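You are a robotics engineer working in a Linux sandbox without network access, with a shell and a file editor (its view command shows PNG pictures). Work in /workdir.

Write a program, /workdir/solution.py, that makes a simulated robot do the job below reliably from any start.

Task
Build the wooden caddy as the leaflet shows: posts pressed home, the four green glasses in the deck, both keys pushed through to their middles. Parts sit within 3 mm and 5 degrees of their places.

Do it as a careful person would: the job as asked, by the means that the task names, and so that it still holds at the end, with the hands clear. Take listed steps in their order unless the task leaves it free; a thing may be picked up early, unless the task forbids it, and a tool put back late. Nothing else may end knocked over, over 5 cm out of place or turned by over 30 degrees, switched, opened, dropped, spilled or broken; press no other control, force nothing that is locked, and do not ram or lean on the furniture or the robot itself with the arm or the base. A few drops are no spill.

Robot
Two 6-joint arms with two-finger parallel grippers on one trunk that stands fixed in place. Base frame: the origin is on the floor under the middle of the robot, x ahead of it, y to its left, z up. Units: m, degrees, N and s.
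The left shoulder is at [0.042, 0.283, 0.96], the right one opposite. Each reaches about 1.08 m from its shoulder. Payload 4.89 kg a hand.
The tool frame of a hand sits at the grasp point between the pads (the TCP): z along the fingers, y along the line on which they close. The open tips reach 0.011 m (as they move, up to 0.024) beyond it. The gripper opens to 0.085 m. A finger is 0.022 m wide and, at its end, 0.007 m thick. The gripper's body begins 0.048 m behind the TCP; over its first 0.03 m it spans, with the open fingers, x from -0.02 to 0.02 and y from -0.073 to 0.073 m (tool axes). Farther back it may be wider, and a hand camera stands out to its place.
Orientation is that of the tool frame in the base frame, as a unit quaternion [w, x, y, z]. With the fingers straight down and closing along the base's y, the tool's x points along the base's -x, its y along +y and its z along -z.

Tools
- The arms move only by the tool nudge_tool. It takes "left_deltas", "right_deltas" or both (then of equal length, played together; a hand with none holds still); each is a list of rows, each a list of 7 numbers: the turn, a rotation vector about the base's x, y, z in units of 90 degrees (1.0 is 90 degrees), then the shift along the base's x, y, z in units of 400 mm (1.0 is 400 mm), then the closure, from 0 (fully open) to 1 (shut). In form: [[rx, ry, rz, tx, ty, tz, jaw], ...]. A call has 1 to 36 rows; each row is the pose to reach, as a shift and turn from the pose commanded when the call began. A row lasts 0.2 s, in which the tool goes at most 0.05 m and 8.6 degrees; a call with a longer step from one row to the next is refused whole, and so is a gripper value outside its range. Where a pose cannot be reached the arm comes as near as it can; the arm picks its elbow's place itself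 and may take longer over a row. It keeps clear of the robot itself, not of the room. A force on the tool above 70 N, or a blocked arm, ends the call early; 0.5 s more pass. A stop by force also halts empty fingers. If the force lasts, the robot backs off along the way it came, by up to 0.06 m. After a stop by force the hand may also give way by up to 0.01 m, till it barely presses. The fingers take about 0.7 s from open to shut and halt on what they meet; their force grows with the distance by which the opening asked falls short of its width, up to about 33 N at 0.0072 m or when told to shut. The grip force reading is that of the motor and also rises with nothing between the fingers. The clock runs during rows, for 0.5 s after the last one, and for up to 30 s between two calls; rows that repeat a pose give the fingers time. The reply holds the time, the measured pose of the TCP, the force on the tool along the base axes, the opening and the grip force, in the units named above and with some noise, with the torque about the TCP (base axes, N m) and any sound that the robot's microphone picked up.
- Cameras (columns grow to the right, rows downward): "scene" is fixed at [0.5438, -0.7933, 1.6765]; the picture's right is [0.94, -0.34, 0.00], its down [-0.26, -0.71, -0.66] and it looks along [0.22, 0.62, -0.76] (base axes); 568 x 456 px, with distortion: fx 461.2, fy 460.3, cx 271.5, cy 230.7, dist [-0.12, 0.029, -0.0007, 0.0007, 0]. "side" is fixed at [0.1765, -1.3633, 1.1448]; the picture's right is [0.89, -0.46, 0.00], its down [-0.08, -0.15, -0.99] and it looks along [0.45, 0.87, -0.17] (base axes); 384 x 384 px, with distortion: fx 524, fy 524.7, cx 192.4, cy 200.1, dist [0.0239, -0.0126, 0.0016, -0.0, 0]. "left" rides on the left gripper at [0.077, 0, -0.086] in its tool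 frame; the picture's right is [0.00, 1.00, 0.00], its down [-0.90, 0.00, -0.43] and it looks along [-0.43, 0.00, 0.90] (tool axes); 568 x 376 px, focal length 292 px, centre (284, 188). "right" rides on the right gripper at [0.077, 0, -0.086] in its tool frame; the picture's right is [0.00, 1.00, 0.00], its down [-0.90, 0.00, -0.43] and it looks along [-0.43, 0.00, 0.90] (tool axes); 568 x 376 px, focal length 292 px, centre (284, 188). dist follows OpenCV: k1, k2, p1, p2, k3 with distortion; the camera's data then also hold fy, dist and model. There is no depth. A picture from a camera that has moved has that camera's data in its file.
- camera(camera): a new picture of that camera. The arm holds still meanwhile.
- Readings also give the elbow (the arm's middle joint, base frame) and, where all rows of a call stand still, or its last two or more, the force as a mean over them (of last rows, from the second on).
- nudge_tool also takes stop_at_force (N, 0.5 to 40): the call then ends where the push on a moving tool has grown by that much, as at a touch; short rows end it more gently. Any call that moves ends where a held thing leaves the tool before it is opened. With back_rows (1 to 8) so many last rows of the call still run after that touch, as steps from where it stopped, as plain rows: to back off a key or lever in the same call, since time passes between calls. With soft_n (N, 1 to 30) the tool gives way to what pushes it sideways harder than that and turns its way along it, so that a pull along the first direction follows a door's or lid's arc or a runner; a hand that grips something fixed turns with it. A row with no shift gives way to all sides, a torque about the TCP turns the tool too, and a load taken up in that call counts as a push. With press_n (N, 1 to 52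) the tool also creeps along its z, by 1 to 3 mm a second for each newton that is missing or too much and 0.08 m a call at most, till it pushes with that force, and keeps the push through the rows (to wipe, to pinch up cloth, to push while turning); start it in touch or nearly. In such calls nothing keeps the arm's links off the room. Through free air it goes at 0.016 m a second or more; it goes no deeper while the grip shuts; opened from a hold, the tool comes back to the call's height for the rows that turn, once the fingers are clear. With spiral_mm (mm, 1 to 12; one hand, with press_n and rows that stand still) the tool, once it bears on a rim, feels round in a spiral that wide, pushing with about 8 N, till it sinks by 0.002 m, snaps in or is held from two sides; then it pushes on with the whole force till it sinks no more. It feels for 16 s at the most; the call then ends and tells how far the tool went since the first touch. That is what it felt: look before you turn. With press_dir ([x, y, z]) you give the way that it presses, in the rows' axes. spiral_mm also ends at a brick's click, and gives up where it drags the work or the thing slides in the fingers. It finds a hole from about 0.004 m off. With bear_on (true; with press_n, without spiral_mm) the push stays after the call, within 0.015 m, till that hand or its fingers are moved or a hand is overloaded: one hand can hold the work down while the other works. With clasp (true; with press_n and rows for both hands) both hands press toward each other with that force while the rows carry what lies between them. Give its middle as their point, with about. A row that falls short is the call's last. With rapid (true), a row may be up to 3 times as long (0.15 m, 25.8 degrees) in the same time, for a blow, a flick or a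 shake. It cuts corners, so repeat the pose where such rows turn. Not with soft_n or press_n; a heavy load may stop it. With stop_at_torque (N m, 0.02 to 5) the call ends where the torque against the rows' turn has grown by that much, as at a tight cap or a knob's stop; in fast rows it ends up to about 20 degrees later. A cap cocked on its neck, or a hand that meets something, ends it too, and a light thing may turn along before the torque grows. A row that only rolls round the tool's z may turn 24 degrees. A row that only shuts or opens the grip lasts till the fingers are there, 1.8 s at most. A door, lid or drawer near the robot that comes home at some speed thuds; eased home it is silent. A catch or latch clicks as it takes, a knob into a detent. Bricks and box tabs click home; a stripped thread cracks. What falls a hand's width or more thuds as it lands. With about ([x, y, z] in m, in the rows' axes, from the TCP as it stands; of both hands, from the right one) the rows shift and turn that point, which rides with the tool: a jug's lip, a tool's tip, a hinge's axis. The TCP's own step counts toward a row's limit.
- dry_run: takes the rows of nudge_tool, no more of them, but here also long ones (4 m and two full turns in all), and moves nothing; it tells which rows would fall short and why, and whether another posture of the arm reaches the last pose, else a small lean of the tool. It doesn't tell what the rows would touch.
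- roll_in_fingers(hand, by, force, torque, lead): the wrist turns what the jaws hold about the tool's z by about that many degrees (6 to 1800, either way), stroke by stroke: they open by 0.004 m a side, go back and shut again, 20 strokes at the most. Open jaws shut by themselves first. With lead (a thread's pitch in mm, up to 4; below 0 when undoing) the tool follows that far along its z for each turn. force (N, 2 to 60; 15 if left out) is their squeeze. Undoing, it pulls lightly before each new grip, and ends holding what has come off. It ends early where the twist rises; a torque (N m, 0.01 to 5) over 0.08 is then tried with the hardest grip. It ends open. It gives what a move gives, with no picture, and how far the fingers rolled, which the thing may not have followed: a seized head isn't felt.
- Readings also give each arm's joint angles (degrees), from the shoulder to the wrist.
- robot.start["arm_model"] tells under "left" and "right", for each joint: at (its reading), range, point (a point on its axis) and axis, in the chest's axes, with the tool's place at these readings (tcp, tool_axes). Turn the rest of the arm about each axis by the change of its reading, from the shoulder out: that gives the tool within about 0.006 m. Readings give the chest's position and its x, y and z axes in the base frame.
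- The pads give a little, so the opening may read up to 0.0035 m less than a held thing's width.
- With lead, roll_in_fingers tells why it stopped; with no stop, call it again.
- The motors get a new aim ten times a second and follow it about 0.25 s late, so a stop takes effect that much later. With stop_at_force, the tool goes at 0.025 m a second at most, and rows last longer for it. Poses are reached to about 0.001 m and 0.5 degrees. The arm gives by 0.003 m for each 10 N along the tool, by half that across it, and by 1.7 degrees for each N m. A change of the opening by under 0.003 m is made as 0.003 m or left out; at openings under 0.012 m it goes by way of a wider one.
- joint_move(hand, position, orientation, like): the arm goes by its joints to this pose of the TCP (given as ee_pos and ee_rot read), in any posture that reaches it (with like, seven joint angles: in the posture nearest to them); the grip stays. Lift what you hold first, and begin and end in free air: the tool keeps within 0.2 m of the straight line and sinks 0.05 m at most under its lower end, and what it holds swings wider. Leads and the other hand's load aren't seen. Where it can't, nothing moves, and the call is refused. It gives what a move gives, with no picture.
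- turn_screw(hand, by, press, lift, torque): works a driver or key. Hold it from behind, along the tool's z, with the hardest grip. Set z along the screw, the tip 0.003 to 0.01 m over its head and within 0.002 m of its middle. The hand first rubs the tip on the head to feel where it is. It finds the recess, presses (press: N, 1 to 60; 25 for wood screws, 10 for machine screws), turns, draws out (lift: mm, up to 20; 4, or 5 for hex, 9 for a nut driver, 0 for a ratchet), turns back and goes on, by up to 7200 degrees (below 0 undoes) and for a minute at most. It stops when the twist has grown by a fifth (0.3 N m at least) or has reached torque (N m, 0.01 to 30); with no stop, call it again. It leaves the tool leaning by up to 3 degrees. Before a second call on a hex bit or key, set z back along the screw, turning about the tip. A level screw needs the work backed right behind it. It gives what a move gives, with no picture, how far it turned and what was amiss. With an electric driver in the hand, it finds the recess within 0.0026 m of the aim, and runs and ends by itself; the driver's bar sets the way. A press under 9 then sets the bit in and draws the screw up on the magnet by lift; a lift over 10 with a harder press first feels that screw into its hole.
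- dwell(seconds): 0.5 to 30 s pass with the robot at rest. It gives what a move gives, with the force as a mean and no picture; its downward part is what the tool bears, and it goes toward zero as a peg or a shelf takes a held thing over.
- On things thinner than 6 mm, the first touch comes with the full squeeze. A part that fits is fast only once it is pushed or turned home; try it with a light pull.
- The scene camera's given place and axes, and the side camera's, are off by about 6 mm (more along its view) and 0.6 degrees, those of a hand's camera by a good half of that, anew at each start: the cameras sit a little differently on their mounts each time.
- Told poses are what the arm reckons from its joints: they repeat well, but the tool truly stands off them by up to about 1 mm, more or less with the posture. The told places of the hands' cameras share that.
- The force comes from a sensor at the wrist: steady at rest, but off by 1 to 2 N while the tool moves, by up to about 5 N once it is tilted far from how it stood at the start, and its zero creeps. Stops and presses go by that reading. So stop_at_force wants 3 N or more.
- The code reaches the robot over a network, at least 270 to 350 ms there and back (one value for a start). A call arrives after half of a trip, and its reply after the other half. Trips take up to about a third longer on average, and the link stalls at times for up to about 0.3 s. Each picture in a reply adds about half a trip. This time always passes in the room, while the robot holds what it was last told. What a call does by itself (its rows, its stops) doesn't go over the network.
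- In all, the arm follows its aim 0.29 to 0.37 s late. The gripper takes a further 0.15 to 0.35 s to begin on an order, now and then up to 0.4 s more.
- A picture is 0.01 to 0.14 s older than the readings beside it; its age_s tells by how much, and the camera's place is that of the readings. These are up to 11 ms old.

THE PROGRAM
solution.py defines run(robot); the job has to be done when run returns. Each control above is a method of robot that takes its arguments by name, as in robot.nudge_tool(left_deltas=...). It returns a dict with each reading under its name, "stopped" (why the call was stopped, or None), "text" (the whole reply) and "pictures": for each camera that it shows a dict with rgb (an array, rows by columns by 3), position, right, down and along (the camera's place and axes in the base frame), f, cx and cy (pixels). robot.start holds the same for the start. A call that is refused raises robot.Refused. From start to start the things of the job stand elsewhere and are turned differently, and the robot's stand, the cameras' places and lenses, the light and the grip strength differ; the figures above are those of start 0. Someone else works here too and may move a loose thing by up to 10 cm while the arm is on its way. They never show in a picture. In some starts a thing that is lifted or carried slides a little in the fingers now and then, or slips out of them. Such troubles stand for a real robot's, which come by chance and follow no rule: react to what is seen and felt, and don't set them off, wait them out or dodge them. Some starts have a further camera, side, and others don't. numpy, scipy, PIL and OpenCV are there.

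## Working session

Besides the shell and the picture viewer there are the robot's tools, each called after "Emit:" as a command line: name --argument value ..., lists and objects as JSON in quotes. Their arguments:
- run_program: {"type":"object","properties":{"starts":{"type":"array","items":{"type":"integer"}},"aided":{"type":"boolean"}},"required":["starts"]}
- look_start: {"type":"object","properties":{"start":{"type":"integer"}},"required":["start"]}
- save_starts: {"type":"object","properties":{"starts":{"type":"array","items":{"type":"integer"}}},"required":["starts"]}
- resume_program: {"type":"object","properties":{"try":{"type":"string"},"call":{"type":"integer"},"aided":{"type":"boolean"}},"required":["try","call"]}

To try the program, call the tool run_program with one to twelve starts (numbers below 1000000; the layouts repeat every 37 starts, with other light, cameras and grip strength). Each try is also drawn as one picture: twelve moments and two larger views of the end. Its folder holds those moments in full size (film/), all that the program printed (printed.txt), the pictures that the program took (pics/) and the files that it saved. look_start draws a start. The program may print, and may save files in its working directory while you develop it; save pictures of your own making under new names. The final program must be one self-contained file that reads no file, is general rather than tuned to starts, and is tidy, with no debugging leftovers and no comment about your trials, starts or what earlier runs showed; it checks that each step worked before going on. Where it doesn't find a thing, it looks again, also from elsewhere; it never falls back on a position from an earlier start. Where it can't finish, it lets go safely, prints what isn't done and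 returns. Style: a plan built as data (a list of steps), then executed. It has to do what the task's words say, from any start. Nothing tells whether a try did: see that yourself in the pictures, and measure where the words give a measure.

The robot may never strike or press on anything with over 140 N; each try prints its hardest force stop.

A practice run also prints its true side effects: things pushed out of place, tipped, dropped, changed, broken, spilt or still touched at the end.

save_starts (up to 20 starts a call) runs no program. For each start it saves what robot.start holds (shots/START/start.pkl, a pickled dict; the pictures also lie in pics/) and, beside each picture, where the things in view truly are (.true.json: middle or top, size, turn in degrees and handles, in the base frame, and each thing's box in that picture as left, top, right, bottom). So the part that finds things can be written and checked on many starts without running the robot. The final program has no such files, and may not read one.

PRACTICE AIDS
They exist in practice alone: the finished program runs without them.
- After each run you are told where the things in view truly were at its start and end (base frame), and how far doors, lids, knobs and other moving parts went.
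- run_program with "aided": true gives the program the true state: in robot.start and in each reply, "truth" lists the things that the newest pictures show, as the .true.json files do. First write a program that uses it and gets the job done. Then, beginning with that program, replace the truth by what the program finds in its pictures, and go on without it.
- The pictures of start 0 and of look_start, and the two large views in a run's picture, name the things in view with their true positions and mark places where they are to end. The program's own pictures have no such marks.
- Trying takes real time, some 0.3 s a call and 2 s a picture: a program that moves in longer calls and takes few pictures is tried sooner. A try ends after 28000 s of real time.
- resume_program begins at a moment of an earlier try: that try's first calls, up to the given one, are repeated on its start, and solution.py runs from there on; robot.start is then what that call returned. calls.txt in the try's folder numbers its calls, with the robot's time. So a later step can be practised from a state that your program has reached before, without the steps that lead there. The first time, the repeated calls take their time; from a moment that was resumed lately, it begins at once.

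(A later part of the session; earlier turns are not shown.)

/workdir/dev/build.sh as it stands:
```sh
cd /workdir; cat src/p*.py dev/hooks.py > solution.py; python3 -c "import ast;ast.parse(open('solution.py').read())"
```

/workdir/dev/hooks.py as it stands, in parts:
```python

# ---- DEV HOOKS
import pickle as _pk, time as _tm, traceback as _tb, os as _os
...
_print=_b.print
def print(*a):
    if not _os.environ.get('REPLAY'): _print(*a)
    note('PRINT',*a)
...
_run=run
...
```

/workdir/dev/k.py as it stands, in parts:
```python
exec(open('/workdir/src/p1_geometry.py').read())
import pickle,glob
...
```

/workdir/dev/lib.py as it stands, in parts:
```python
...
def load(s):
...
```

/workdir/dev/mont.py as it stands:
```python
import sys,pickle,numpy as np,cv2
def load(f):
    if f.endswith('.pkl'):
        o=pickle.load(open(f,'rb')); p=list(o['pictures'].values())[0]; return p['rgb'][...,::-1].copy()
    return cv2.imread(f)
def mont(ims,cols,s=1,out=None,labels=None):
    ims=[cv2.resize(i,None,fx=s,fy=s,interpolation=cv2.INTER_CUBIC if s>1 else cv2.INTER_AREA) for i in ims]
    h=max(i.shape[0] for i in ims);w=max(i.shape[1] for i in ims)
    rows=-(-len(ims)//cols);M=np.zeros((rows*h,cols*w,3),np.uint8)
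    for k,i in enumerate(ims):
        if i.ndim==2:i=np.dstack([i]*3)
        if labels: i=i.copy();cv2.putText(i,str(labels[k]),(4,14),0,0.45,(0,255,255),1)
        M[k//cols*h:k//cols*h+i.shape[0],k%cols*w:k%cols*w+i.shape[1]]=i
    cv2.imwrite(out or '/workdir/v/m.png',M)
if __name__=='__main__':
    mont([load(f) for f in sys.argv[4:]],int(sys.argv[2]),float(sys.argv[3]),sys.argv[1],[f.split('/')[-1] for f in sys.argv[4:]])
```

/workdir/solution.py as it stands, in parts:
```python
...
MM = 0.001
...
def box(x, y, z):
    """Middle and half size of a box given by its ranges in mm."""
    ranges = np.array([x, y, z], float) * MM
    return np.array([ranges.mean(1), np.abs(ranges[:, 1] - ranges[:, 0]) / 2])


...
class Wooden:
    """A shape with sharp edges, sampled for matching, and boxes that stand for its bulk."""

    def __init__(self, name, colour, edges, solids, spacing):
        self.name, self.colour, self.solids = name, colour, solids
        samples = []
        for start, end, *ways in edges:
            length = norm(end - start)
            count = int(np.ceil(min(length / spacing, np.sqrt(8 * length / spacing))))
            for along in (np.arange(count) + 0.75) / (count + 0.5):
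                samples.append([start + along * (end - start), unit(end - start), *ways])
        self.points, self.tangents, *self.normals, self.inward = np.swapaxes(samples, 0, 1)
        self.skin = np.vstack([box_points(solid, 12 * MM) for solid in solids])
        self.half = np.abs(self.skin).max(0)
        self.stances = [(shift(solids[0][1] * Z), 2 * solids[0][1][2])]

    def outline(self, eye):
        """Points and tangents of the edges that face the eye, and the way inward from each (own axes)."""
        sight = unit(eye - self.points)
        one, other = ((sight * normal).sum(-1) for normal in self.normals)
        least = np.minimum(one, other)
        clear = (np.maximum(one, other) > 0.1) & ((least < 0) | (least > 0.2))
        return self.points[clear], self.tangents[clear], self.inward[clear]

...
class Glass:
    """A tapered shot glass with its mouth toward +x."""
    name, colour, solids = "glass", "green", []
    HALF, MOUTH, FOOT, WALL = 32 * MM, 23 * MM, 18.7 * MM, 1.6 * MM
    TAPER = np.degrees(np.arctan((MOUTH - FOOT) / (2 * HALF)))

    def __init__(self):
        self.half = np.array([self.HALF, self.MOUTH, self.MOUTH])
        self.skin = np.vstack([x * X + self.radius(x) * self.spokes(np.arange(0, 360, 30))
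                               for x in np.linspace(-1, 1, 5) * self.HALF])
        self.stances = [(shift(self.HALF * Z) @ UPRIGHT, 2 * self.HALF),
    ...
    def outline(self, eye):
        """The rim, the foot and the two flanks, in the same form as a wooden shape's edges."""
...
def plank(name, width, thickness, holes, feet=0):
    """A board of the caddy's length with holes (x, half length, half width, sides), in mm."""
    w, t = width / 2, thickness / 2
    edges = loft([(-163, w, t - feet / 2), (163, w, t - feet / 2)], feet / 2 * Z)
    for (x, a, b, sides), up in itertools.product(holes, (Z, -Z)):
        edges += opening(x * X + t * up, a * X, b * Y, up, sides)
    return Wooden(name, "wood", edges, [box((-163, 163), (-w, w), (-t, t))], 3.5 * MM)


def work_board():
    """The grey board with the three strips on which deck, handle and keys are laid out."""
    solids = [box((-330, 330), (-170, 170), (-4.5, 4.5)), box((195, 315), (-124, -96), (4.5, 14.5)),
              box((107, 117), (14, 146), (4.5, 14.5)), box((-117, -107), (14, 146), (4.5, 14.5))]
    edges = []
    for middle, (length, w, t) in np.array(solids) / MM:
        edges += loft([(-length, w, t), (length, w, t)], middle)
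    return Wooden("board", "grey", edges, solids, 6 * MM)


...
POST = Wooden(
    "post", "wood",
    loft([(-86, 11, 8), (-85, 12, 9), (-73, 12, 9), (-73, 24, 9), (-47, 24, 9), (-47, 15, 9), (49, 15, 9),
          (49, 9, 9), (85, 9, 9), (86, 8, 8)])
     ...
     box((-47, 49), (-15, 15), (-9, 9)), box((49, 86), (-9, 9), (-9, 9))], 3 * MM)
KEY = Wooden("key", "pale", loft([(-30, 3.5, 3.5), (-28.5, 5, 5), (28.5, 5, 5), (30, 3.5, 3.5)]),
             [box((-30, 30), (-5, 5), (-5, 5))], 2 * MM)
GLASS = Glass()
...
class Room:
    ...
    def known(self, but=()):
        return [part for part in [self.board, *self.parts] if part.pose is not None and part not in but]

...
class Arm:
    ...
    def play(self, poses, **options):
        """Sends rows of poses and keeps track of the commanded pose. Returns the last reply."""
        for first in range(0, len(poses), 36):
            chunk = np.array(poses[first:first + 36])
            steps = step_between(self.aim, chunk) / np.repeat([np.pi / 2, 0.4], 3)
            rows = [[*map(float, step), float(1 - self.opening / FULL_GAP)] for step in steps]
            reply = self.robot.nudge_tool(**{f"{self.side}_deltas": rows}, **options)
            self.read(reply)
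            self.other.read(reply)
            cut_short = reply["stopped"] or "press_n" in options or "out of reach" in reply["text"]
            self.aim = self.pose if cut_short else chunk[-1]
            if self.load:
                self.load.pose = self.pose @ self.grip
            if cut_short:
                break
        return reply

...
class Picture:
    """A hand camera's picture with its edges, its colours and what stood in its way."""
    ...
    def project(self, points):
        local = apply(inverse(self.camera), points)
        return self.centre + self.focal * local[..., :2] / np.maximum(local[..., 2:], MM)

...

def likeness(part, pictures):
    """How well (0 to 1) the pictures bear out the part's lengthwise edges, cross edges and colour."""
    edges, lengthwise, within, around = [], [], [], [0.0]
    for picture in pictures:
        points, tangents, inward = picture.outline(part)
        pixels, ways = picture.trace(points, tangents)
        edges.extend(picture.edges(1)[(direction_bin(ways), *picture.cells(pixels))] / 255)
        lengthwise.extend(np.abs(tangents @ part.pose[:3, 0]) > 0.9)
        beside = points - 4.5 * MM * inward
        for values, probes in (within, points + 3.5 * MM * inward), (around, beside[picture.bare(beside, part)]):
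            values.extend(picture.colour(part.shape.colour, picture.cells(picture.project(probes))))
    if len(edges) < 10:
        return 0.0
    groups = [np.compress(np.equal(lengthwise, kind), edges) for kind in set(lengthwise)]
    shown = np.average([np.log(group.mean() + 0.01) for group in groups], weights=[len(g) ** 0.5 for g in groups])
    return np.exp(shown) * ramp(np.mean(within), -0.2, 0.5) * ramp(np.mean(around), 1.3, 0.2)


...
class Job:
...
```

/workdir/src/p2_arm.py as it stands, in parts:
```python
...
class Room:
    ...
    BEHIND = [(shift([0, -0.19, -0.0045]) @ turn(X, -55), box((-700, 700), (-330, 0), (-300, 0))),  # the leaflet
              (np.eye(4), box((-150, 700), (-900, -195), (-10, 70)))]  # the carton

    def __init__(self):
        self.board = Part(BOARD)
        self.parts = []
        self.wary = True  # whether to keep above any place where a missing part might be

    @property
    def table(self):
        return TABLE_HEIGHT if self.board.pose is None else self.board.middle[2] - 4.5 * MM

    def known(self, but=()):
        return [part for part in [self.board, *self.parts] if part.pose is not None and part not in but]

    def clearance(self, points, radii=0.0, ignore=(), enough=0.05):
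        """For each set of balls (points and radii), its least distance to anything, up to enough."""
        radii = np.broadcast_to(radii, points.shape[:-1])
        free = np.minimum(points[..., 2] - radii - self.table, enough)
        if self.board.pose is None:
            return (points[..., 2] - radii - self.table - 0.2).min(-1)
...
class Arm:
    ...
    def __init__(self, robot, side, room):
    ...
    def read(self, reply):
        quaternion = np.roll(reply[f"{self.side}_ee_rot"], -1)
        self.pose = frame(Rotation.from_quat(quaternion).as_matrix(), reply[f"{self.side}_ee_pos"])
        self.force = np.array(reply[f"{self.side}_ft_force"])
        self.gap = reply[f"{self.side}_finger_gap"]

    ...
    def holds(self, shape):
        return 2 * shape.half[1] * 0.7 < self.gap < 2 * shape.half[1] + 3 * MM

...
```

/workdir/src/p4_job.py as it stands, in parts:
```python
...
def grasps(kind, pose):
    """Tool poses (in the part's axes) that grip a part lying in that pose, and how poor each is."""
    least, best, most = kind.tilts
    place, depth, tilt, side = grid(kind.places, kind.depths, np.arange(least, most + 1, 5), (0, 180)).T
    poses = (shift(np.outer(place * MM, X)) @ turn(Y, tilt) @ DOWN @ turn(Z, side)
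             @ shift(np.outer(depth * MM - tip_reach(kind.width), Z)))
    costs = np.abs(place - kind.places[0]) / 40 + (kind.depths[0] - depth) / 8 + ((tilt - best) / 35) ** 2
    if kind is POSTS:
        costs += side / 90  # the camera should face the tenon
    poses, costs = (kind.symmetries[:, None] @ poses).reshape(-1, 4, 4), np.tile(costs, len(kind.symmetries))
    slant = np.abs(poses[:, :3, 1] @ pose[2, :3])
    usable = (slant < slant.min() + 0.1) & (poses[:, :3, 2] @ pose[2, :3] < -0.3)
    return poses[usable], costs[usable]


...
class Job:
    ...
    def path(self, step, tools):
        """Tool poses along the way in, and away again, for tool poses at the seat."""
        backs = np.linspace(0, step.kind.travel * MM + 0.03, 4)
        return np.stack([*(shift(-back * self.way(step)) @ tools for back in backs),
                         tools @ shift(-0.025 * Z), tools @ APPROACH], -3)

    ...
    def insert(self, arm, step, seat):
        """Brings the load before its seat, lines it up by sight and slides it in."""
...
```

```bash
cd /workdir && cat runs/009_start1/notes.txt
```

```text
#4 board 0.47 p[579.1 27.9 764.8] x[0.00 1.00 0.00] z[-0.00 -0.00 1.00]
#4 spot deck 0.83 p[534.0 28.2 783.0] x[-0.00 -1.00 -0.00] z[-0.00 -0.00 1.00]
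#4 spot base 0.79 p[649.0 28.3 779.1] x[-0.00 -1.00 0.00] z[0.00 0.00 1.00]
#4 spot post 0.70 p[517.3 244.9 778.2] x[1.00 -0.00 0.00] z[-0.00 -0.00 1.00]
#4 spot post 0.68 p[517.4 323.0 778.2] x[1.00 -0.00 0.00] z[-0.00 -0.00 1.00]
#4 spot handle 0.79 p[453.7 28.4 785.0] x[0.00 1.00 0.00] z[0.00 -0.00 1.00]
#32 spot key 0.64 p[689.9 314.5 784.5] x[1.00 0.00 0.00] z[-0.00 -0.00 1.00]
#32 spot key 0.58 p[690.2 254.5 784.5] x[1.00 0.00 0.00] z[-0.00 -0.00 1.00]
#32 spot glass 0.53 p[521.6 -294.2 792.8] x[-0.00 0.00 1.00] z[-1.00 0.00 -0.00]
#32 spot glass 0.52 p[701.2 -220.2 801.5] x[-0.005 -0.00 1.00] z[-1.00 0.00 -0.005]
#32 spot glass 0.51 p[589.4 -216.3 801.3] x[-0.00 0.00 1.00] z[-1.00 -0.00 -0.00]
#32 spot glass 0.51 p[655.2 -297.4 801.6] x[-0.007 -0.00 1.00] z[-1.00 -0.00 -0.007]
#32 options [1.23 1.21 2.28 inf]
#35 pick left post 0.81 <0.010 0.14 -0.13|-0.055 -0.30 0.37> p[541.0 324.6 794.4] x[-0.76 -0.00 0.64] z[-0.64 0.00 -0.76] 0.072
#39 gap 0.030
#41 PRINT right post: the fingers missed the post
#46 spot post 0.76 p[517.7 325.1 778.3] x[1.00 -0.00 -0.00] z[0.00 -0.018 1.00]
#46 options [1.23 1.21 2.28 inf]
#48 pick left post 0.80 <-0.084 0.11 -0.042|0.27 -0.41 0.41> p[541.6 324.4 794.8] x[-0.76 -0.010 0.65] z[-0.65 0.013 -0.76] 0.072
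#52 gap 0.030
#54 PRINT right post: the fingers missed the post
#59 spot post 0.76 p[517.9 324.9 777.7] x[1.00 0.00 -0.00] z[0.00 -0.00 1.00]
#59 options [1.23 1.39 2.28 inf]
#61 pick left post 0.81 <0.006 0.14 0.008|0.021 -0.19 0.33> p[541.1 246.8 794.5] x[-0.76 -0.00 0.64] z[-0.64 -0.00 -0.76] 0.072
#65 gap 0.030
#67 PRINT right post: the fingers missed the post
#68 END real 147 cpu 21
```

```bash
cd /workdir && python3 - <<'E'
s=open('src/p1_geometry.py').read()
s=s.replace('''    def __init__(self, name, colour, edges, solids, spacing):
        self.name, self.colour, self.solids = name, colour, solids
''','''    def __init__(self, name, colour, width, edges, solids, spacing):
        self.name, self.colour, self.width, self.solids = name, colour, width, solids
''')
s=s.replace('name, colour, solids = "glass", "green", []','name, colour, width, solids = "glass", "green", 46 * MM, []')
s=s.replace('Wooden(name, "wood", edges','Wooden(name, "wood", width * MM, edges').replace('Wooden("board", "grey", edges, solids, 6 * MM)','Wooden("board", "grey", 340 * MM, edges, [*solids, box((-330, 330), (-170, 170), (-14.5, 4.5))], 6 * MM)')
s=s.replace('    "post", "wood",\n','    "post", "wood", 30 * MM,\n').replace('"key", "pale", loft','"key", "pale", 10 * MM, loft')
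open('src/p1_geometry.py','w').write(s)
s=open('src/p2_arm.py').read()
s=s.replace("return 2 * shape.half[1] * 0.7 < self.gap < 2 * shape.half[1] + 3 * MM","return 0.7 * shape.width < self.gap < shape.width + 3 * MM")
open('src/p2_arm.py','w').write(s)
s=open('src/p4_job.py').read()
s=s.replace('''    @property
    def width(self):
        return 2 * self.shape.half[1]

''','').replace("kind.width","kind.shape.width")
open('src/p4_job.py','w').write(s)
E
sh dev/build.sh
```

```text
(no output)
```

Emit:
run_program --starts '[1,3]' --aided true

```text
start 1: the program ran to its end; ended at 597 s after 224 calls; force stops 0; side effects: none; picture: runs/010_start1/film.png
truly, at the start (base frame, m): pale key middle [0.69, 0.315, 0.784], turned -90.0 degrees; pale key middle [0.69, 0.255, 0.784], turned -90.0 degrees; caddy deck middle [0.535, 0.03, 0.783], turned -90.0 degrees; caddy handle middle [0.455, 0.03, 0.785], turned -90.0 degrees; green shot glass middle [0.655, -0.297, 0.801], turned 131.0 degrees; green shot glass middle [0.589, -0.216, 0.801], turned -134.0 degrees; green shot glass middle [0.521, -0.293, 0.801], turned -88.0 degrees; green shot glass middle [0.7, -0.22, 0.801], turned -90.0 degrees; caddy post middle [0.518, 0.325, 0.778], turned 9.0 degrees; caddy post middle [0.518, 0.247, 0.778], turned 9.0 degrees; table carton top flap middle [0.805, 0.21, 0.828], turned to -0.0 degrees (shut 0.0, open 100.0); table carton front wall middle [0.779, 0.21, 0.795], turned to -0.0 degrees (shut 0.0, open 90.0); table carton slotted tuck middle [0.832, 0.21, 0.818], turned to 0.0 degrees (shut 0.0, open 80.0); shot glass middle [0.86, 0.287, 0.794], turned -90.0 degrees; table carton lid middle [0.926, 0.21, 0.862], turned to 11.9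 degrees (shut 0.0, open 100.0); shot glass middle [0.86, 0.236, 0.794], turned 57.0 degrees
truly, at the end (base frame, m): pale key middle [0.69, 0.315, 0.784], turned -90.0 degrees; pale key middle [0.69, 0.255, 0.784], turned -90.0 degrees; caddy deck middle [0.65, 0.03, 0.82], turned -90.0 degrees; caddy handle middle [0.65, 0.03, 0.918], turned -90.0 degrees; green shot glass middle [0.651, 0.06, 0.821], turned 160.0 degrees; green shot glass middle [0.651, 0.001, 0.821], turned -120.0 degrees; green shot glass middle [0.652, -0.056, 0.821], turned -74.0 degrees; green shot glass middle [0.65, 0.117, 0.821], turned -60.0 degrees; caddy post middle [0.65, -0.106, 0.863], turned -90.0 degrees; caddy post middle [0.65, 0.166, 0.863], turned 90.0 degrees
truly, parts that move: table carton top flap turns from 0 (shut) to 100 (open) degrees: -0 at the start, -0 to -0 on the way, -0 at the end; table carton front wall turns from 0 (shut) to 90 (open) degrees: -0 at the start, -0 to -0 on the way, -0 at the end; table carton slotted tuck turns from 0 (shut) to 80 (open) degrees: 0 at the start, 0 to 0 on the way, 0 at the end; table carton lid turns from 0 (shut) to 100 (open) degrees: 11.9 at the start, 11.9 to 11.9 on the way, 11.9 at the end; kitchen scale tare button slides from 0 (shut) to 2 (open) mm: -0 at the start, -0 to -0 on the way, -0 at the end

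start 3: the program ran to its end; ended at 643 s after 229 calls; force stops 0; side effects: none; picture: runs/010_start3/film.png
truly, at the start (base frame, m): pale key middle [0.89, 0.265, 0.784], turned -90.0 degrees; pale key middle [0.89, 0.205, 0.784], turned -90.0 degrees; caddy deck middle [0.735, -0.02, 0.783], turned -90.0 degrees; caddy handle middle [0.655, -0.02, 0.785], turned -90.0 degrees; green shot glass middle [0.696, -0.29, 0.801], turned 178.0 degrees; green shot glass middle [0.807, -0.283, 0.801], turned -101.0 degrees; green shot glass middle [0.741, -0.418, 0.781], turned 174.0 degrees; green shot glass middle [0.892, -0.413, 0.781], turned 19.0 degrees; caddy post middle [0.718, 0.275, 0.778], turned -2.0 degrees; caddy post middle [0.718, 0.197, 0.778], turned -2.0 degrees; long grey work board middle [0.78, -0.02, 0.769], turned -90.0 degrees; caddy base middle [0.85, -0.02, 0.779], turned -90.0 degrees; table carton front wall middle [0.979, 0.16, 0.795], turned to -0.0 degrees (shut 0.0, open 90.0); table carton top flap middle [1.005, 0.16, 0.828], turned to -0.0 degrees (shut 0.0, open 100.0); table carton slotted tuck middle [1.032, 0.16, 0.818], turned to 0.0 degrees (shut 0.0, open 80.0)
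truly, at the end (base frame, m): pale key middle [0.89, 0.265, 0.784], turned -90.0 degrees; pale key middle [0.89, 0.205, 0.784], turned -90.0 degrees; caddy deck middle [0.851, -0.02, 0.82], turned -90.0 degrees; caddy handle middle [0.85, -0.02, 0.918], turned -90.0 degrees; green shot glass middle [0.85, 0.009, 0.821], turned -151.0 degrees; green shot glass middle [0.849, 0.068, 0.821], turned -72.0 degrees; green shot glass middle [0.85, -0.048, 0.821], turned -135.0 degrees; green shot glass middle [0.851, -0.107, 0.821], turned 105.0 degrees; caddy post middle [0.85, -0.156, 0.863], turned -90.0 degrees; caddy post middle [0.85, 0.116, 0.863], turned -90.0 degrees
truly, parts that move: table carton front wall turns from 0 (shut) to 90 (open) degrees: -0 at the start, -0 to -0 on the way, -0 at the end; table carton top flap turns from 0 (shut) to 100 (open) degrees: -0 at the start, -0 to -0 on the way, -0 at the end; table carton slotted tuck turns from 0 (shut) to 80 (open) degrees: 0 at the start, 0 to 0 on the way, 0 at the end; kitchen scale tare button slides from 0 (shut) to 2 (open) mm: -0 at the start, -0 to -0 on the way, -0 at the end
```

```bash
cd /workdir && tail -n +13 runs/010_start1/notes.txt | cut -c1-220
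```

```text
#32 options [1.23 1.21 2.39 inf]
#35 pick left post 0.81 <0.020 0.10 -0.040|0.14 -0.43 0.32> p[542.7 324.6 796.2] x[-0.77 -0.00 0.64] z[-0.64 0.00 -0.77] 0.054
#39 gap 0.030
#45 measure 0.57 0.72 <0.072 -0.042 -0.081|-0.008 0.14 -0.21> <0.008 0.00 0.15|-0.48 0.33 -0.15>
#49 measure 0.53 0.67 <0.044 0.087 -0.024|-0.028 0.057 -0.053> <0.009 0.00 0.063|-0.16 0.17 -0.063>
#49 lag <0.37 -0.060 0.035|0.012 0.072 -0.050> move <0.29 -0.10 0.12|-0.098 0.24 -0.22>
#50 entry <-0.14 0.13 0.18|0.44 -0.30 0.33>
#51 slid 1.27 [0.60 -1.00 0.90] stopped in row 8 (left hand): the force on the tool changed by as much as was asked; the commanded pose now lies on the row's line, as far along as the tool got False
#52 press 175.7, 89.9, -46.7]
right_elbow: [0.1579, -0.385, 1.3719]
left joints allow a turn about the tool's z of: [110.0, -240.0]
the left tool went since the first touch: [0.0004, 0.0001, -0.0002]
chest position: [-0.0002, 0.0001, 0.96]
chest axes: [[1.0, 0.0, 0.0002], [0.0, 1.0, 0.0], [-0.0002, 0.0, 1.0]]
#56 verify right post 0.62 <-0.046 -0.077 -0.54|-0.070 0.087 1.48>
#56 options [1.32 inf]
#60 pick left post 0.81 <0.018 0.11 -0.053|0.26 -0.41 0.32> p[542.8 246.5 796.3] x[-0.76 -0.00 0.64] z[-0.64 0.00 -0.76] 0.054
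#64 gap 0.030
#71 measure 0.62 0.74 <-0.39 -0.43 0.13|1.68 0.23 -1.16> <-0.005 0.00 -0.20|-0.36 -0.021 -0.19>
#75 measure 0.55 0.65 <-0.089 0.042 0.021|0.088 -0.059 -0.056> <-0.00 -0.00 0.009|0.050 0.056 -0.12>
#75 lag <0.46 0.10 -0.51|0.41 0.96 3.21> move <0.50 0.028 -0.55|0.33 1.11 3.10>
#76 entry <0.069 0.29 -0.086|-0.49 0.41 1.74>
#77 slid 1.46 [-0.70 0.20 2.00] stopped in row 7 (left hand): the force on the tool changed by as much as was asked; the commanded pose now lies on the row's line, as far along as the tool got False
#78 press 25.5, 110.9, -142.1]
right_elbow: [0.2839, -0.187, 1.236]
left joints allow a turn about the tool's z of: [300.0, -40.0]
the left tool went since the first touch: [0.0004, -0.0001, -0.0001]
chest position: [-0.0002, 0.0001, 0.96]
chest axes: [[1.0, 0.0, 0.0002], [0.0, 1.0, 0.0], [-0.0002, 0.0, 1.0]]
#82 verify left post 0.51 <0.046 0.11 0.20|0.29 0.39 1.89>
#82 options [0.13 0.12]
#85 pick right deck 0.82 <0.074 0.093 -0.011|0.51 -0.22 0.45> p[535.3 29.3 791.6] x[0.00 -1.00 -0.00] z[-0.00 0.00 -1.00] 0.082
#89 gap 0.058
#94 measure 0.68 0.68 <-0.17 0.31 0.15|-0.23 -0.14 0.051> <-0.008 -0.006 -0.11|0.55 0.36 0.68>
#98 measure 0.63 0.68 <-0.097 -0.012 -0.083|0.083 0.006 -0.075> <-0.005 -0.00 -0.038|0.070 0.100 0.32>
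#98 lag <-0.060 -0.17 0.023|0.21 -0.34 -0.16> move <-0.077 -0.27 -0.098|0.27 -0.14 0.088>
#99 entry <-0.16 -0.30 -0.15|-0.059 -0.061 0.52>
#101 slid 1.08 [-0.50 0.60 0.30] stopped in row 12 (right hand): the force on the tool changed by as much as was asked; the commanded pose now lies on the row's line, as far along as the tool got False
#105 verify deck 0.61 <0.17 0.44 0.10|0.056 0.032 1.21>
#105 options [0.21 0.17 0.63 0.46 0.25 0.090 0.084 0.059]
#109 pick right glass 0.48 <-0.27 -0.025 -0.041|-1.24 -0.34 -0.19> p[698.8 -220.9 831.8] x[-0.96 -0.26 -0.092] z[0.090 0.021 -1.00] 0.070
#113 gap 0.044
#119 measure 0.61 0.65 <-0.53 -0.20 0.045|-0.40 0.082 0.65> <-0.00 -0.015 -0.007|0.25 0.61 0.29>
#123 measure 0.56 0.66 <0.37 -0.92 0.00|0.026 -0.33 -1.14> <-0.00 -0.00 -0.00|0.74 -0.31 -0.034>
#123 lag <0.22 -0.074 -0.065|-0.14 -0.25 0.029> move <-0.17 0.83 -0.045|0.93 -0.046 -1.13>
#124 entry <-0.15 0.14 0.075|-0.39 0.40 -0.098>
#125 slid 0.60 [-0.60 0.60 0.80] stopped in row 15 (right hand): the force on the tool changed by as much as was asked; the commanded pose now lies on the row's line, as far along as the tool got False
#129 verify glass 1 0.54 <-0.74 -0.35 -0.025|-1.38 -0.18 0.50>
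#129 options [0.12 0.094 0.46 0.13 0.066 0.042]
#133 pick right glass 0.58 <0.22 0.052 0.052|-0.64 0.46 -0.43> p[654.8 -297.4 831.7] x[-0.97 -0.26 -0.008] z[0.006 0.010 -1.00] 0.070
#137 gap 0.045
#143 measure 0.57 0.68 <0.18 1.05 -0.00|0.69 -0.29 0.098> <-0.016 -0.015 0.036|-1.01 0.59 0.063>
#147 measure 0.50 0.68 <-0.089 -0.13 -0.00|-0.16 0.00 0.10> <-0.009 -0.010 -0.078|0.031 -0.26 -0.084>
#147 lag <-0.083 -0.083 0.091|-0.44 0.18 -0.64> move <-0.25 -0.063 0.009|-0.48 -0.095 -0.63>
#148 entry <-0.046 0.13 0.063|-0.00 -0.15 1.00>
#149 slid 0.20 [-0.40 1.10 0.60] stopped in row 15 (right hand): the force on the tool changed by as much as was asked; the commanded pose now lies on the row's line, as far along as the tool got False
#153 verify glass 2 0.58 <-0.76 0.40 -0.13|0.31 -0.59 0.64>
#153 options [0.11 0.078 0.13 0.067]
#157 pick right glass 0.38 <-0.37 -0.14 -0.021|-0.30 -0.32 -0.19> p[589.1 -216.6 831.7] x[-0.87 -0.50 -0.00] z[0.00 -0.005 -1.00] 0.070
#161 gap 0.044
#166 measure 0.53 0.72 <-0.17 0.82 0.00|1.00 -0.027 -0.59> <-0.019 -0.00 -0.13|-0.46 -0.62 0.11>
#170 measure 0.49 0.71 <-0.23 -0.00 -0.010|-0.080 0.019 0.069> <-0.014 -0.005 -0.039|0.22 0.029 0.071>
#170 lag <-0.10 0.055 0.061|0.036 -0.45 0.20> move <-0.28 -0.11 0.009|0.092 -0.38 0.35>
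#171 entry <-0.40 -0.12 0.015|0.29 -0.20 -0.19>
#172 slid 0.29 [-0.60 0.60 0.70] stopped in row 15 (right hand): the force on the tool changed by as much as was asked; the commanded pose now lies on the row's line, as far along as the tool got False
#176 verify glass 3 0.58 <-0.58 0.35 -0.13|0.48 -0.66 0.71>
#176 options [0.10 0.14]
#180 pick left glass 0.77 <0.20 -0.12 0.032|-0.24 0.80 -0.11> p[520.1 -292.3 831.9] x[-0.50 0.86 -0.091] z[0.049 -0.077 -1.00] 0.070
#184 gap 0.045
#189 measure 0.60 0.57 <-0.074 -0.28 0.00|-1.43 0.043 -3.80> <0.015 -0.00 0.077|0.35 0.022 -0.15>
#193 measure 0.59 0.54 <-0.00 -0.083 -0.009|0.006 0.015 -0.19> <0.007 -0.00 -0.037|0.022 0.007 -0.13>
#193 lag <-0.80 0.056 -0.84|2.19 -0.41 3.98> move <-0.74 0.11 -0.89|2.19 -0.47 3.66>
#194 entry <-0.35 -0.33 -0.33|-0.35 -0.65 1.27>
#195 slid 0.43 [0.40 -0.10 1.70] stopped in row 14 (left hand): the force on the tool changed by as much as was asked; the commanded pose now lies on the row's line, as far along as the tool got False
#199 verify glass 4 0.55 <0.35 0.21 0.13|0.62 0.94 1.10>
#199 options [0.16 0.14]
#203 pick right handle 0.90 <0.069 0.00 -0.031|0.55 1.00 -0.010> p[455.1 30.5 796.3] x[0.00 -1.00 -0.00] z[-0.00 0.00 -1.00] 0.054
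#207 gap 0.030
#212 measure 0.69 0.80 <0.063 0.15 -0.069|0.74 -0.19 0.23> <-0.00 0.00 0.058|-0.065 0.012 0.22>
#216 measure 0.65 0.83 <0.16 0.024 -0.013|-0.20 -0.00 0.030> <0.00 0.00 -0.00|-0.077 0.028 0.042>
#216 lag <0.28 0.062 0.062|0.35 -0.16 -0.24> move <0.31 0.22 0.047|0.30 -0.34 -0.17>
#217 entry <-0.009 -0.21 0.12|-0.54 0.19 0.22>
#218 slid 0.67 [-0.40 0.20 0.60] stopped in row 16 (right hand): the force on the tool changed by as much as was asked; the commanded pose now lies on the row's line, as far along as the tool got False
#222 verify handle 0.54 <0.16 -0.27 -0.049|-0.038 -0.18 1.55>
#224 END real 555 cpu 39
```

View /workdir/runs/010_start3/film.png

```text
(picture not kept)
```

```bash
cd /workdir && grep -E "pick|verify|slid|HEARD|REACH|options" runs/010_start3/notes.txt | cut -c1-150; cat > dev/rec.py <<'E'
import pickle
def rec(run):
    f=open(f'/workdir/runs/{run}/rec.pkl','rb');start=pickle.load(f);L=[None]
    try:
        while 1: L.append(pickle.load(f))
    except EOFError: pass
    return start,L
E
python3 - <<'E'
import sys;sys.path.insert(0,'/workdir/dev')
from rec import rec
s,L=rec('010_start1');print(L[52][2]['text']);print(L[51][2]['text'][:600])
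E
du -sh runs/010_start1
```

```text
#32 options [1.99 1.72 inf inf]
#35 pick left post 0.87 <0.006 0.060 -0.069|-0.051 -0.030 0.32> p[740.9 274.9 797.2] x[-0.82 -0.00 0.58] z[-0.58 0.00 -0.82] 0.054
#51 slid 1.87 [1.60 -2.10 0.60] stopped in row 7 (left hand): the force on the tool changed by as much as was asked; the commanded pose now lies on th
#56 verify right post 0.61 <0.17 -0.18 -0.60|0.12 0.32 2.05>
#56 options [2.36 inf]
#60 pick left post 0.85 <0.041 -0.039 -0.037|0.059 0.13 0.37> p[739.3 196.9 798.6] x[-0.86 -0.00 0.50] z[-0.50 0.00 -0.86] 0.054
#76 slid 2.13 [1.00 -1.60 0.80] stopped in row 8 (left hand): the force on the tool changed by as much as was asked; the commanded pose now lies on th
#81 verify left post 0.68 <-0.035 -0.17 -0.37|-0.093 0.38 1.68>
#81 options [1.41 1.13]
#84 pick right deck 0.85 <-0.077 -0.062 -0.013|0.18 -0.15 0.64> p[734.7 -24.4 794.2] x[0.00 0.94 0.34] z[-0.00 0.34 -0.94] 0.082
#100 slid 0.80 [-1.30 -0.20 4.50] None False
#104 verify deck 0.73 <-0.097 0.19 0.068|0.52 -0.062 0.66>
#104 options [1.72 0.77 inf inf 0.46 0.49 1.18 1.33]
#108 pick right glass 0.65 <-0.13 0.17 -0.020|-1.74 0.00 -0.17> p[800.9 -285.0 830.5] x[-0.91 -0.24 -0.34] z[0.33 0.084 -0.94] 0.070
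#123 slid -0.96 [-1.20 -1.60 3.00] None False
#127 verify glass 1 0.55 <0.38 0.40 -0.15|-1.46 -0.073 -1.15>
#127 options [0.61 inf inf 0.33 1.18 1.37]
#131 pick right glass 0.68 <-0.18 0.051 -0.006|0.11 0.19 -0.032> p[691.4 -291.6 830.8] x[-0.93 -0.25 -0.26] z[0.25 0.064 -0.97] 0.070
#146 slid -0.59 [-1.00 -1.10 3.60] None False
#150 verify glass 2 0.59 <0.29 -0.088 -0.083|-2.35 0.50 -1.18>
#150 options [inf inf 1.13 1.38]
#155 pick right glass 0.69 <0.00 -0.00 -0.46|0.95 -0.046 0.30> p[737.7 -448.0 787.8] x[0.044 0.41 0.91] z[0.099 0.91 -0.41] 0.070
#172 slid -1.39 [0.00 -0.50 3.20] None False
#176 verify glass 3 0.66 <-0.00 -0.23 -0.19|-0.24 1.62 -0.84>
#176 options [inf 1.29]
#181 pick right glass 0.45 <-0.27 0.010 -0.72|1.02 0.055 0.029> p[890.2 -443.3 788.4] x[0.022 0.49 0.87] z[0.039 0.87 -0.49] 0.070
#198 slid -0.39 [-0.50 -1.20 4.20] None False
#202 verify glass 4 0.63 <-0.48 0.12 -0.12|-1.52 1.43 0.21>
#202 options [1.51 1.06]
#208 pick right handle 0.89 <-0.18 0.00 -0.015|0.22 -0.10 -0.27> p[654.6 -23.4 795.8] x[-0.00 -0.97 -0.26] z[0.00 0.26 -0.97] 0.054
#223 slid 0.79 [0.30 0.60 4.50] None False
#227 verify handle 0.64 <-0.19 -0.44 0.11|0.49 -0.087 0.80>
t: 172.4
left_ee_pos: [0.65, -0.0876, 0.8876]
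left_ee_rot: [0.302, 0.643, 0.637, -0.3]
left_ft_force: [-0.1, -0.2, 6.4]
left_mean force: [-0.02, -0.35, 7.01]
left_wrist_torque: [-0.08, 0.19, -0.1]
left_finger_gap: 0.03
left_gripper_force: 22.5
left_joint angles: [17.0, 41.3, 0.0, 92.3, 153.0, 42.5, -64.9]
left_elbow: [0.3261, 0.331, 1.2791]
right_ee_pos: [0.5669, -0.1388, 0.9187]
right_ee_rot: [0.281, -0.495, 0.819, -0.078]
right_ft_force: [-1.0, 0.2, -0.8]
right_mean force: [-1.05, 0.11, -1.06]
right_wrist_torque: [-0.04, -0.26, -0.03]
right_finger_gap: 0.0852
right_gripper_force: 0.0
right_joint angles: [15.6, 14.1, 0.0, 127.7, 175.7, 89.9, -46.7]
right_elbow: [0.1579, -0.385, 1.3719]
left joints allow a turn about the tool's z of: [110.0, -240.0]
the left tool went since the first touch: [0.0004, 0.0001, -0.0002]
chest position: [-0.0002, 0.0001, 0.96]
chest axes: [[1.0, 0.0, 0.0002], [0.0, 1.0, 0.0], [-0.0002, 0.0, 1.0]]
t: 154.8
left_ee_pos: [0.6497, -0.088, 0.8879]
left_ee_rot: [0.301, 0.641, 0.641, -0.297]
left_ft_force: [0.6, -1.0, 0.9]
left_wrist_torque: [-0.06, 0.03, -0.05]
left_finger_gap: 0.03
left_gripper_force: 22.9
left_joint angles: [17.2, 41.1, 0.0, 92.5, 153.4, 43.1, -64.1]
left_elbow: [0.325, 0.3309, 1.2801]
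right_ee_pos: [0.567, -0.1388, 0.9186]
right_ee_rot: [0.281, -0.495, 0.819, -0.078]
right_ft_force: [-1.3, 0.1, -0.9]
right_wrist_torque: [-0.04, -0.28, -0.02]
right_finger_gap: 0.0852
right_gripper_force: 0.0
right_joint angles: [15.6, 14.1, 0.0, 127.7, 175.7, 89.9, -46.7]
right_elbow: [0.1
71M	runs/010_start1
```

```bash
cd /workdir && cat > dev/replay.py <<'E'
# replays a run's recorded replies through its own (or the present) code; keeps overlays of each likeness call
import sys,os,re
os.environ['REPLAY']='1'
sys.path.insert(0,'/workdir/dev')
from rec import rec
exec(open('/workdir/dev/lib.py').read())
def replay(runname,upto=10**9,code=None,quiet=True):
    start,L=rec(runname);G=globals()
    if code: exec(open(code).read().split('# ---- DEV HOOKS')[0],G)
    exec(open('/workdir/dev/hooks.py').read(),G)
    if quiet: G['note']=lambda *a:None
    class Done(BaseException): pass
    class R:
        Refused=KeyError
        def __getattr__(s,n):
            def call(**k):
                if _N[0]+1>=min(len(L),upto+1): raise Done
                _N[0]+=1
                if L[_N[0]][0]!=n: _print('DIVERGED',_N[0]);raise Done
                return L[_N[0]][2]
            return call
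    R.start=start;J=[];snaps={}
    oi=Job.__init__
    def init(s,r): oi(s,r);J.append(s)
    Job.__init__=init
    op=Picture.__init__
    def pinit(s,*a): op(s,*a);s.n=_N[0]
    Picture.__init__=pinit
    ol=likeness
    def lk(part,pics):
        if part in J[0].room.parts:
            for p in pics: snaps[p.n]=(p,[p.project(p.outline(q)[0]) for q in J[0].room.known()],part,part.pose)
        return ol(part,pics)
    G['likeness']=lk
    try: _run(R())
    except Done: pass
    return J[0],snaps,L
def over(snap,s=2,crop=None):
    p,pts,part,pose=snap
    im=cv2.resize(np.clip(p.rgb[...,::-1]*(95/p.rgb.mean()),0,255).astype(np.uint8),None,fx=s,fy=s,interpolation=cv2.INTER_CUBIC)
    for q in np.vstack(pts): cv2.circle(im,tuple(np.round(((q+.5)*s-.5)*16).astype(int)),12,(0,255,0),-1,cv2.LINE_AA,4)
    if crop:
        c=np.clip(p.project(pose[:3,3])*s-crop/2,0,p.size*s-crop).astype(int);im=im[c[1]:c[1]+crop,c[0]:c[0]+crop]
    return im
E
cp solution.py v/s010.py; cat > dev/t9.py <<'E'
exec(open('dev/replay.py').read())
job,S,L=replay('010_start1',code='v/s010.py')
ks=[k for k in S if S[k][2].shape is GLASS]
ks=[109,157,118,119,122,123,128,129,180,192,198,199]
mont([over(S[k],2.4,470) for k in ks],4,1,None,ks)
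_print(sorted({(round(list(l[1].values())[0][-1][6],3),l[2][list(l[1])[0].split('_')[0]+'_finger_gap']) for l in L[1:] if l[0]=='nudge_tool' and 0<list(l[1].values())[0][-1][6]<1}))
E
python3 dev/t9.py
```

```text
[(0.035, 0.082), (0.176, 0.0701), (0.176, 0.0703), (0.235, 0.0653), (0.365, 0.054), (0.365, 0.0544), (0.387, 0.052), (0.387, 0.0524), (0.401, 0.0508), (0.401, 0.0512), (0.565, 0.0367), (0.565, 0.0372)]
```

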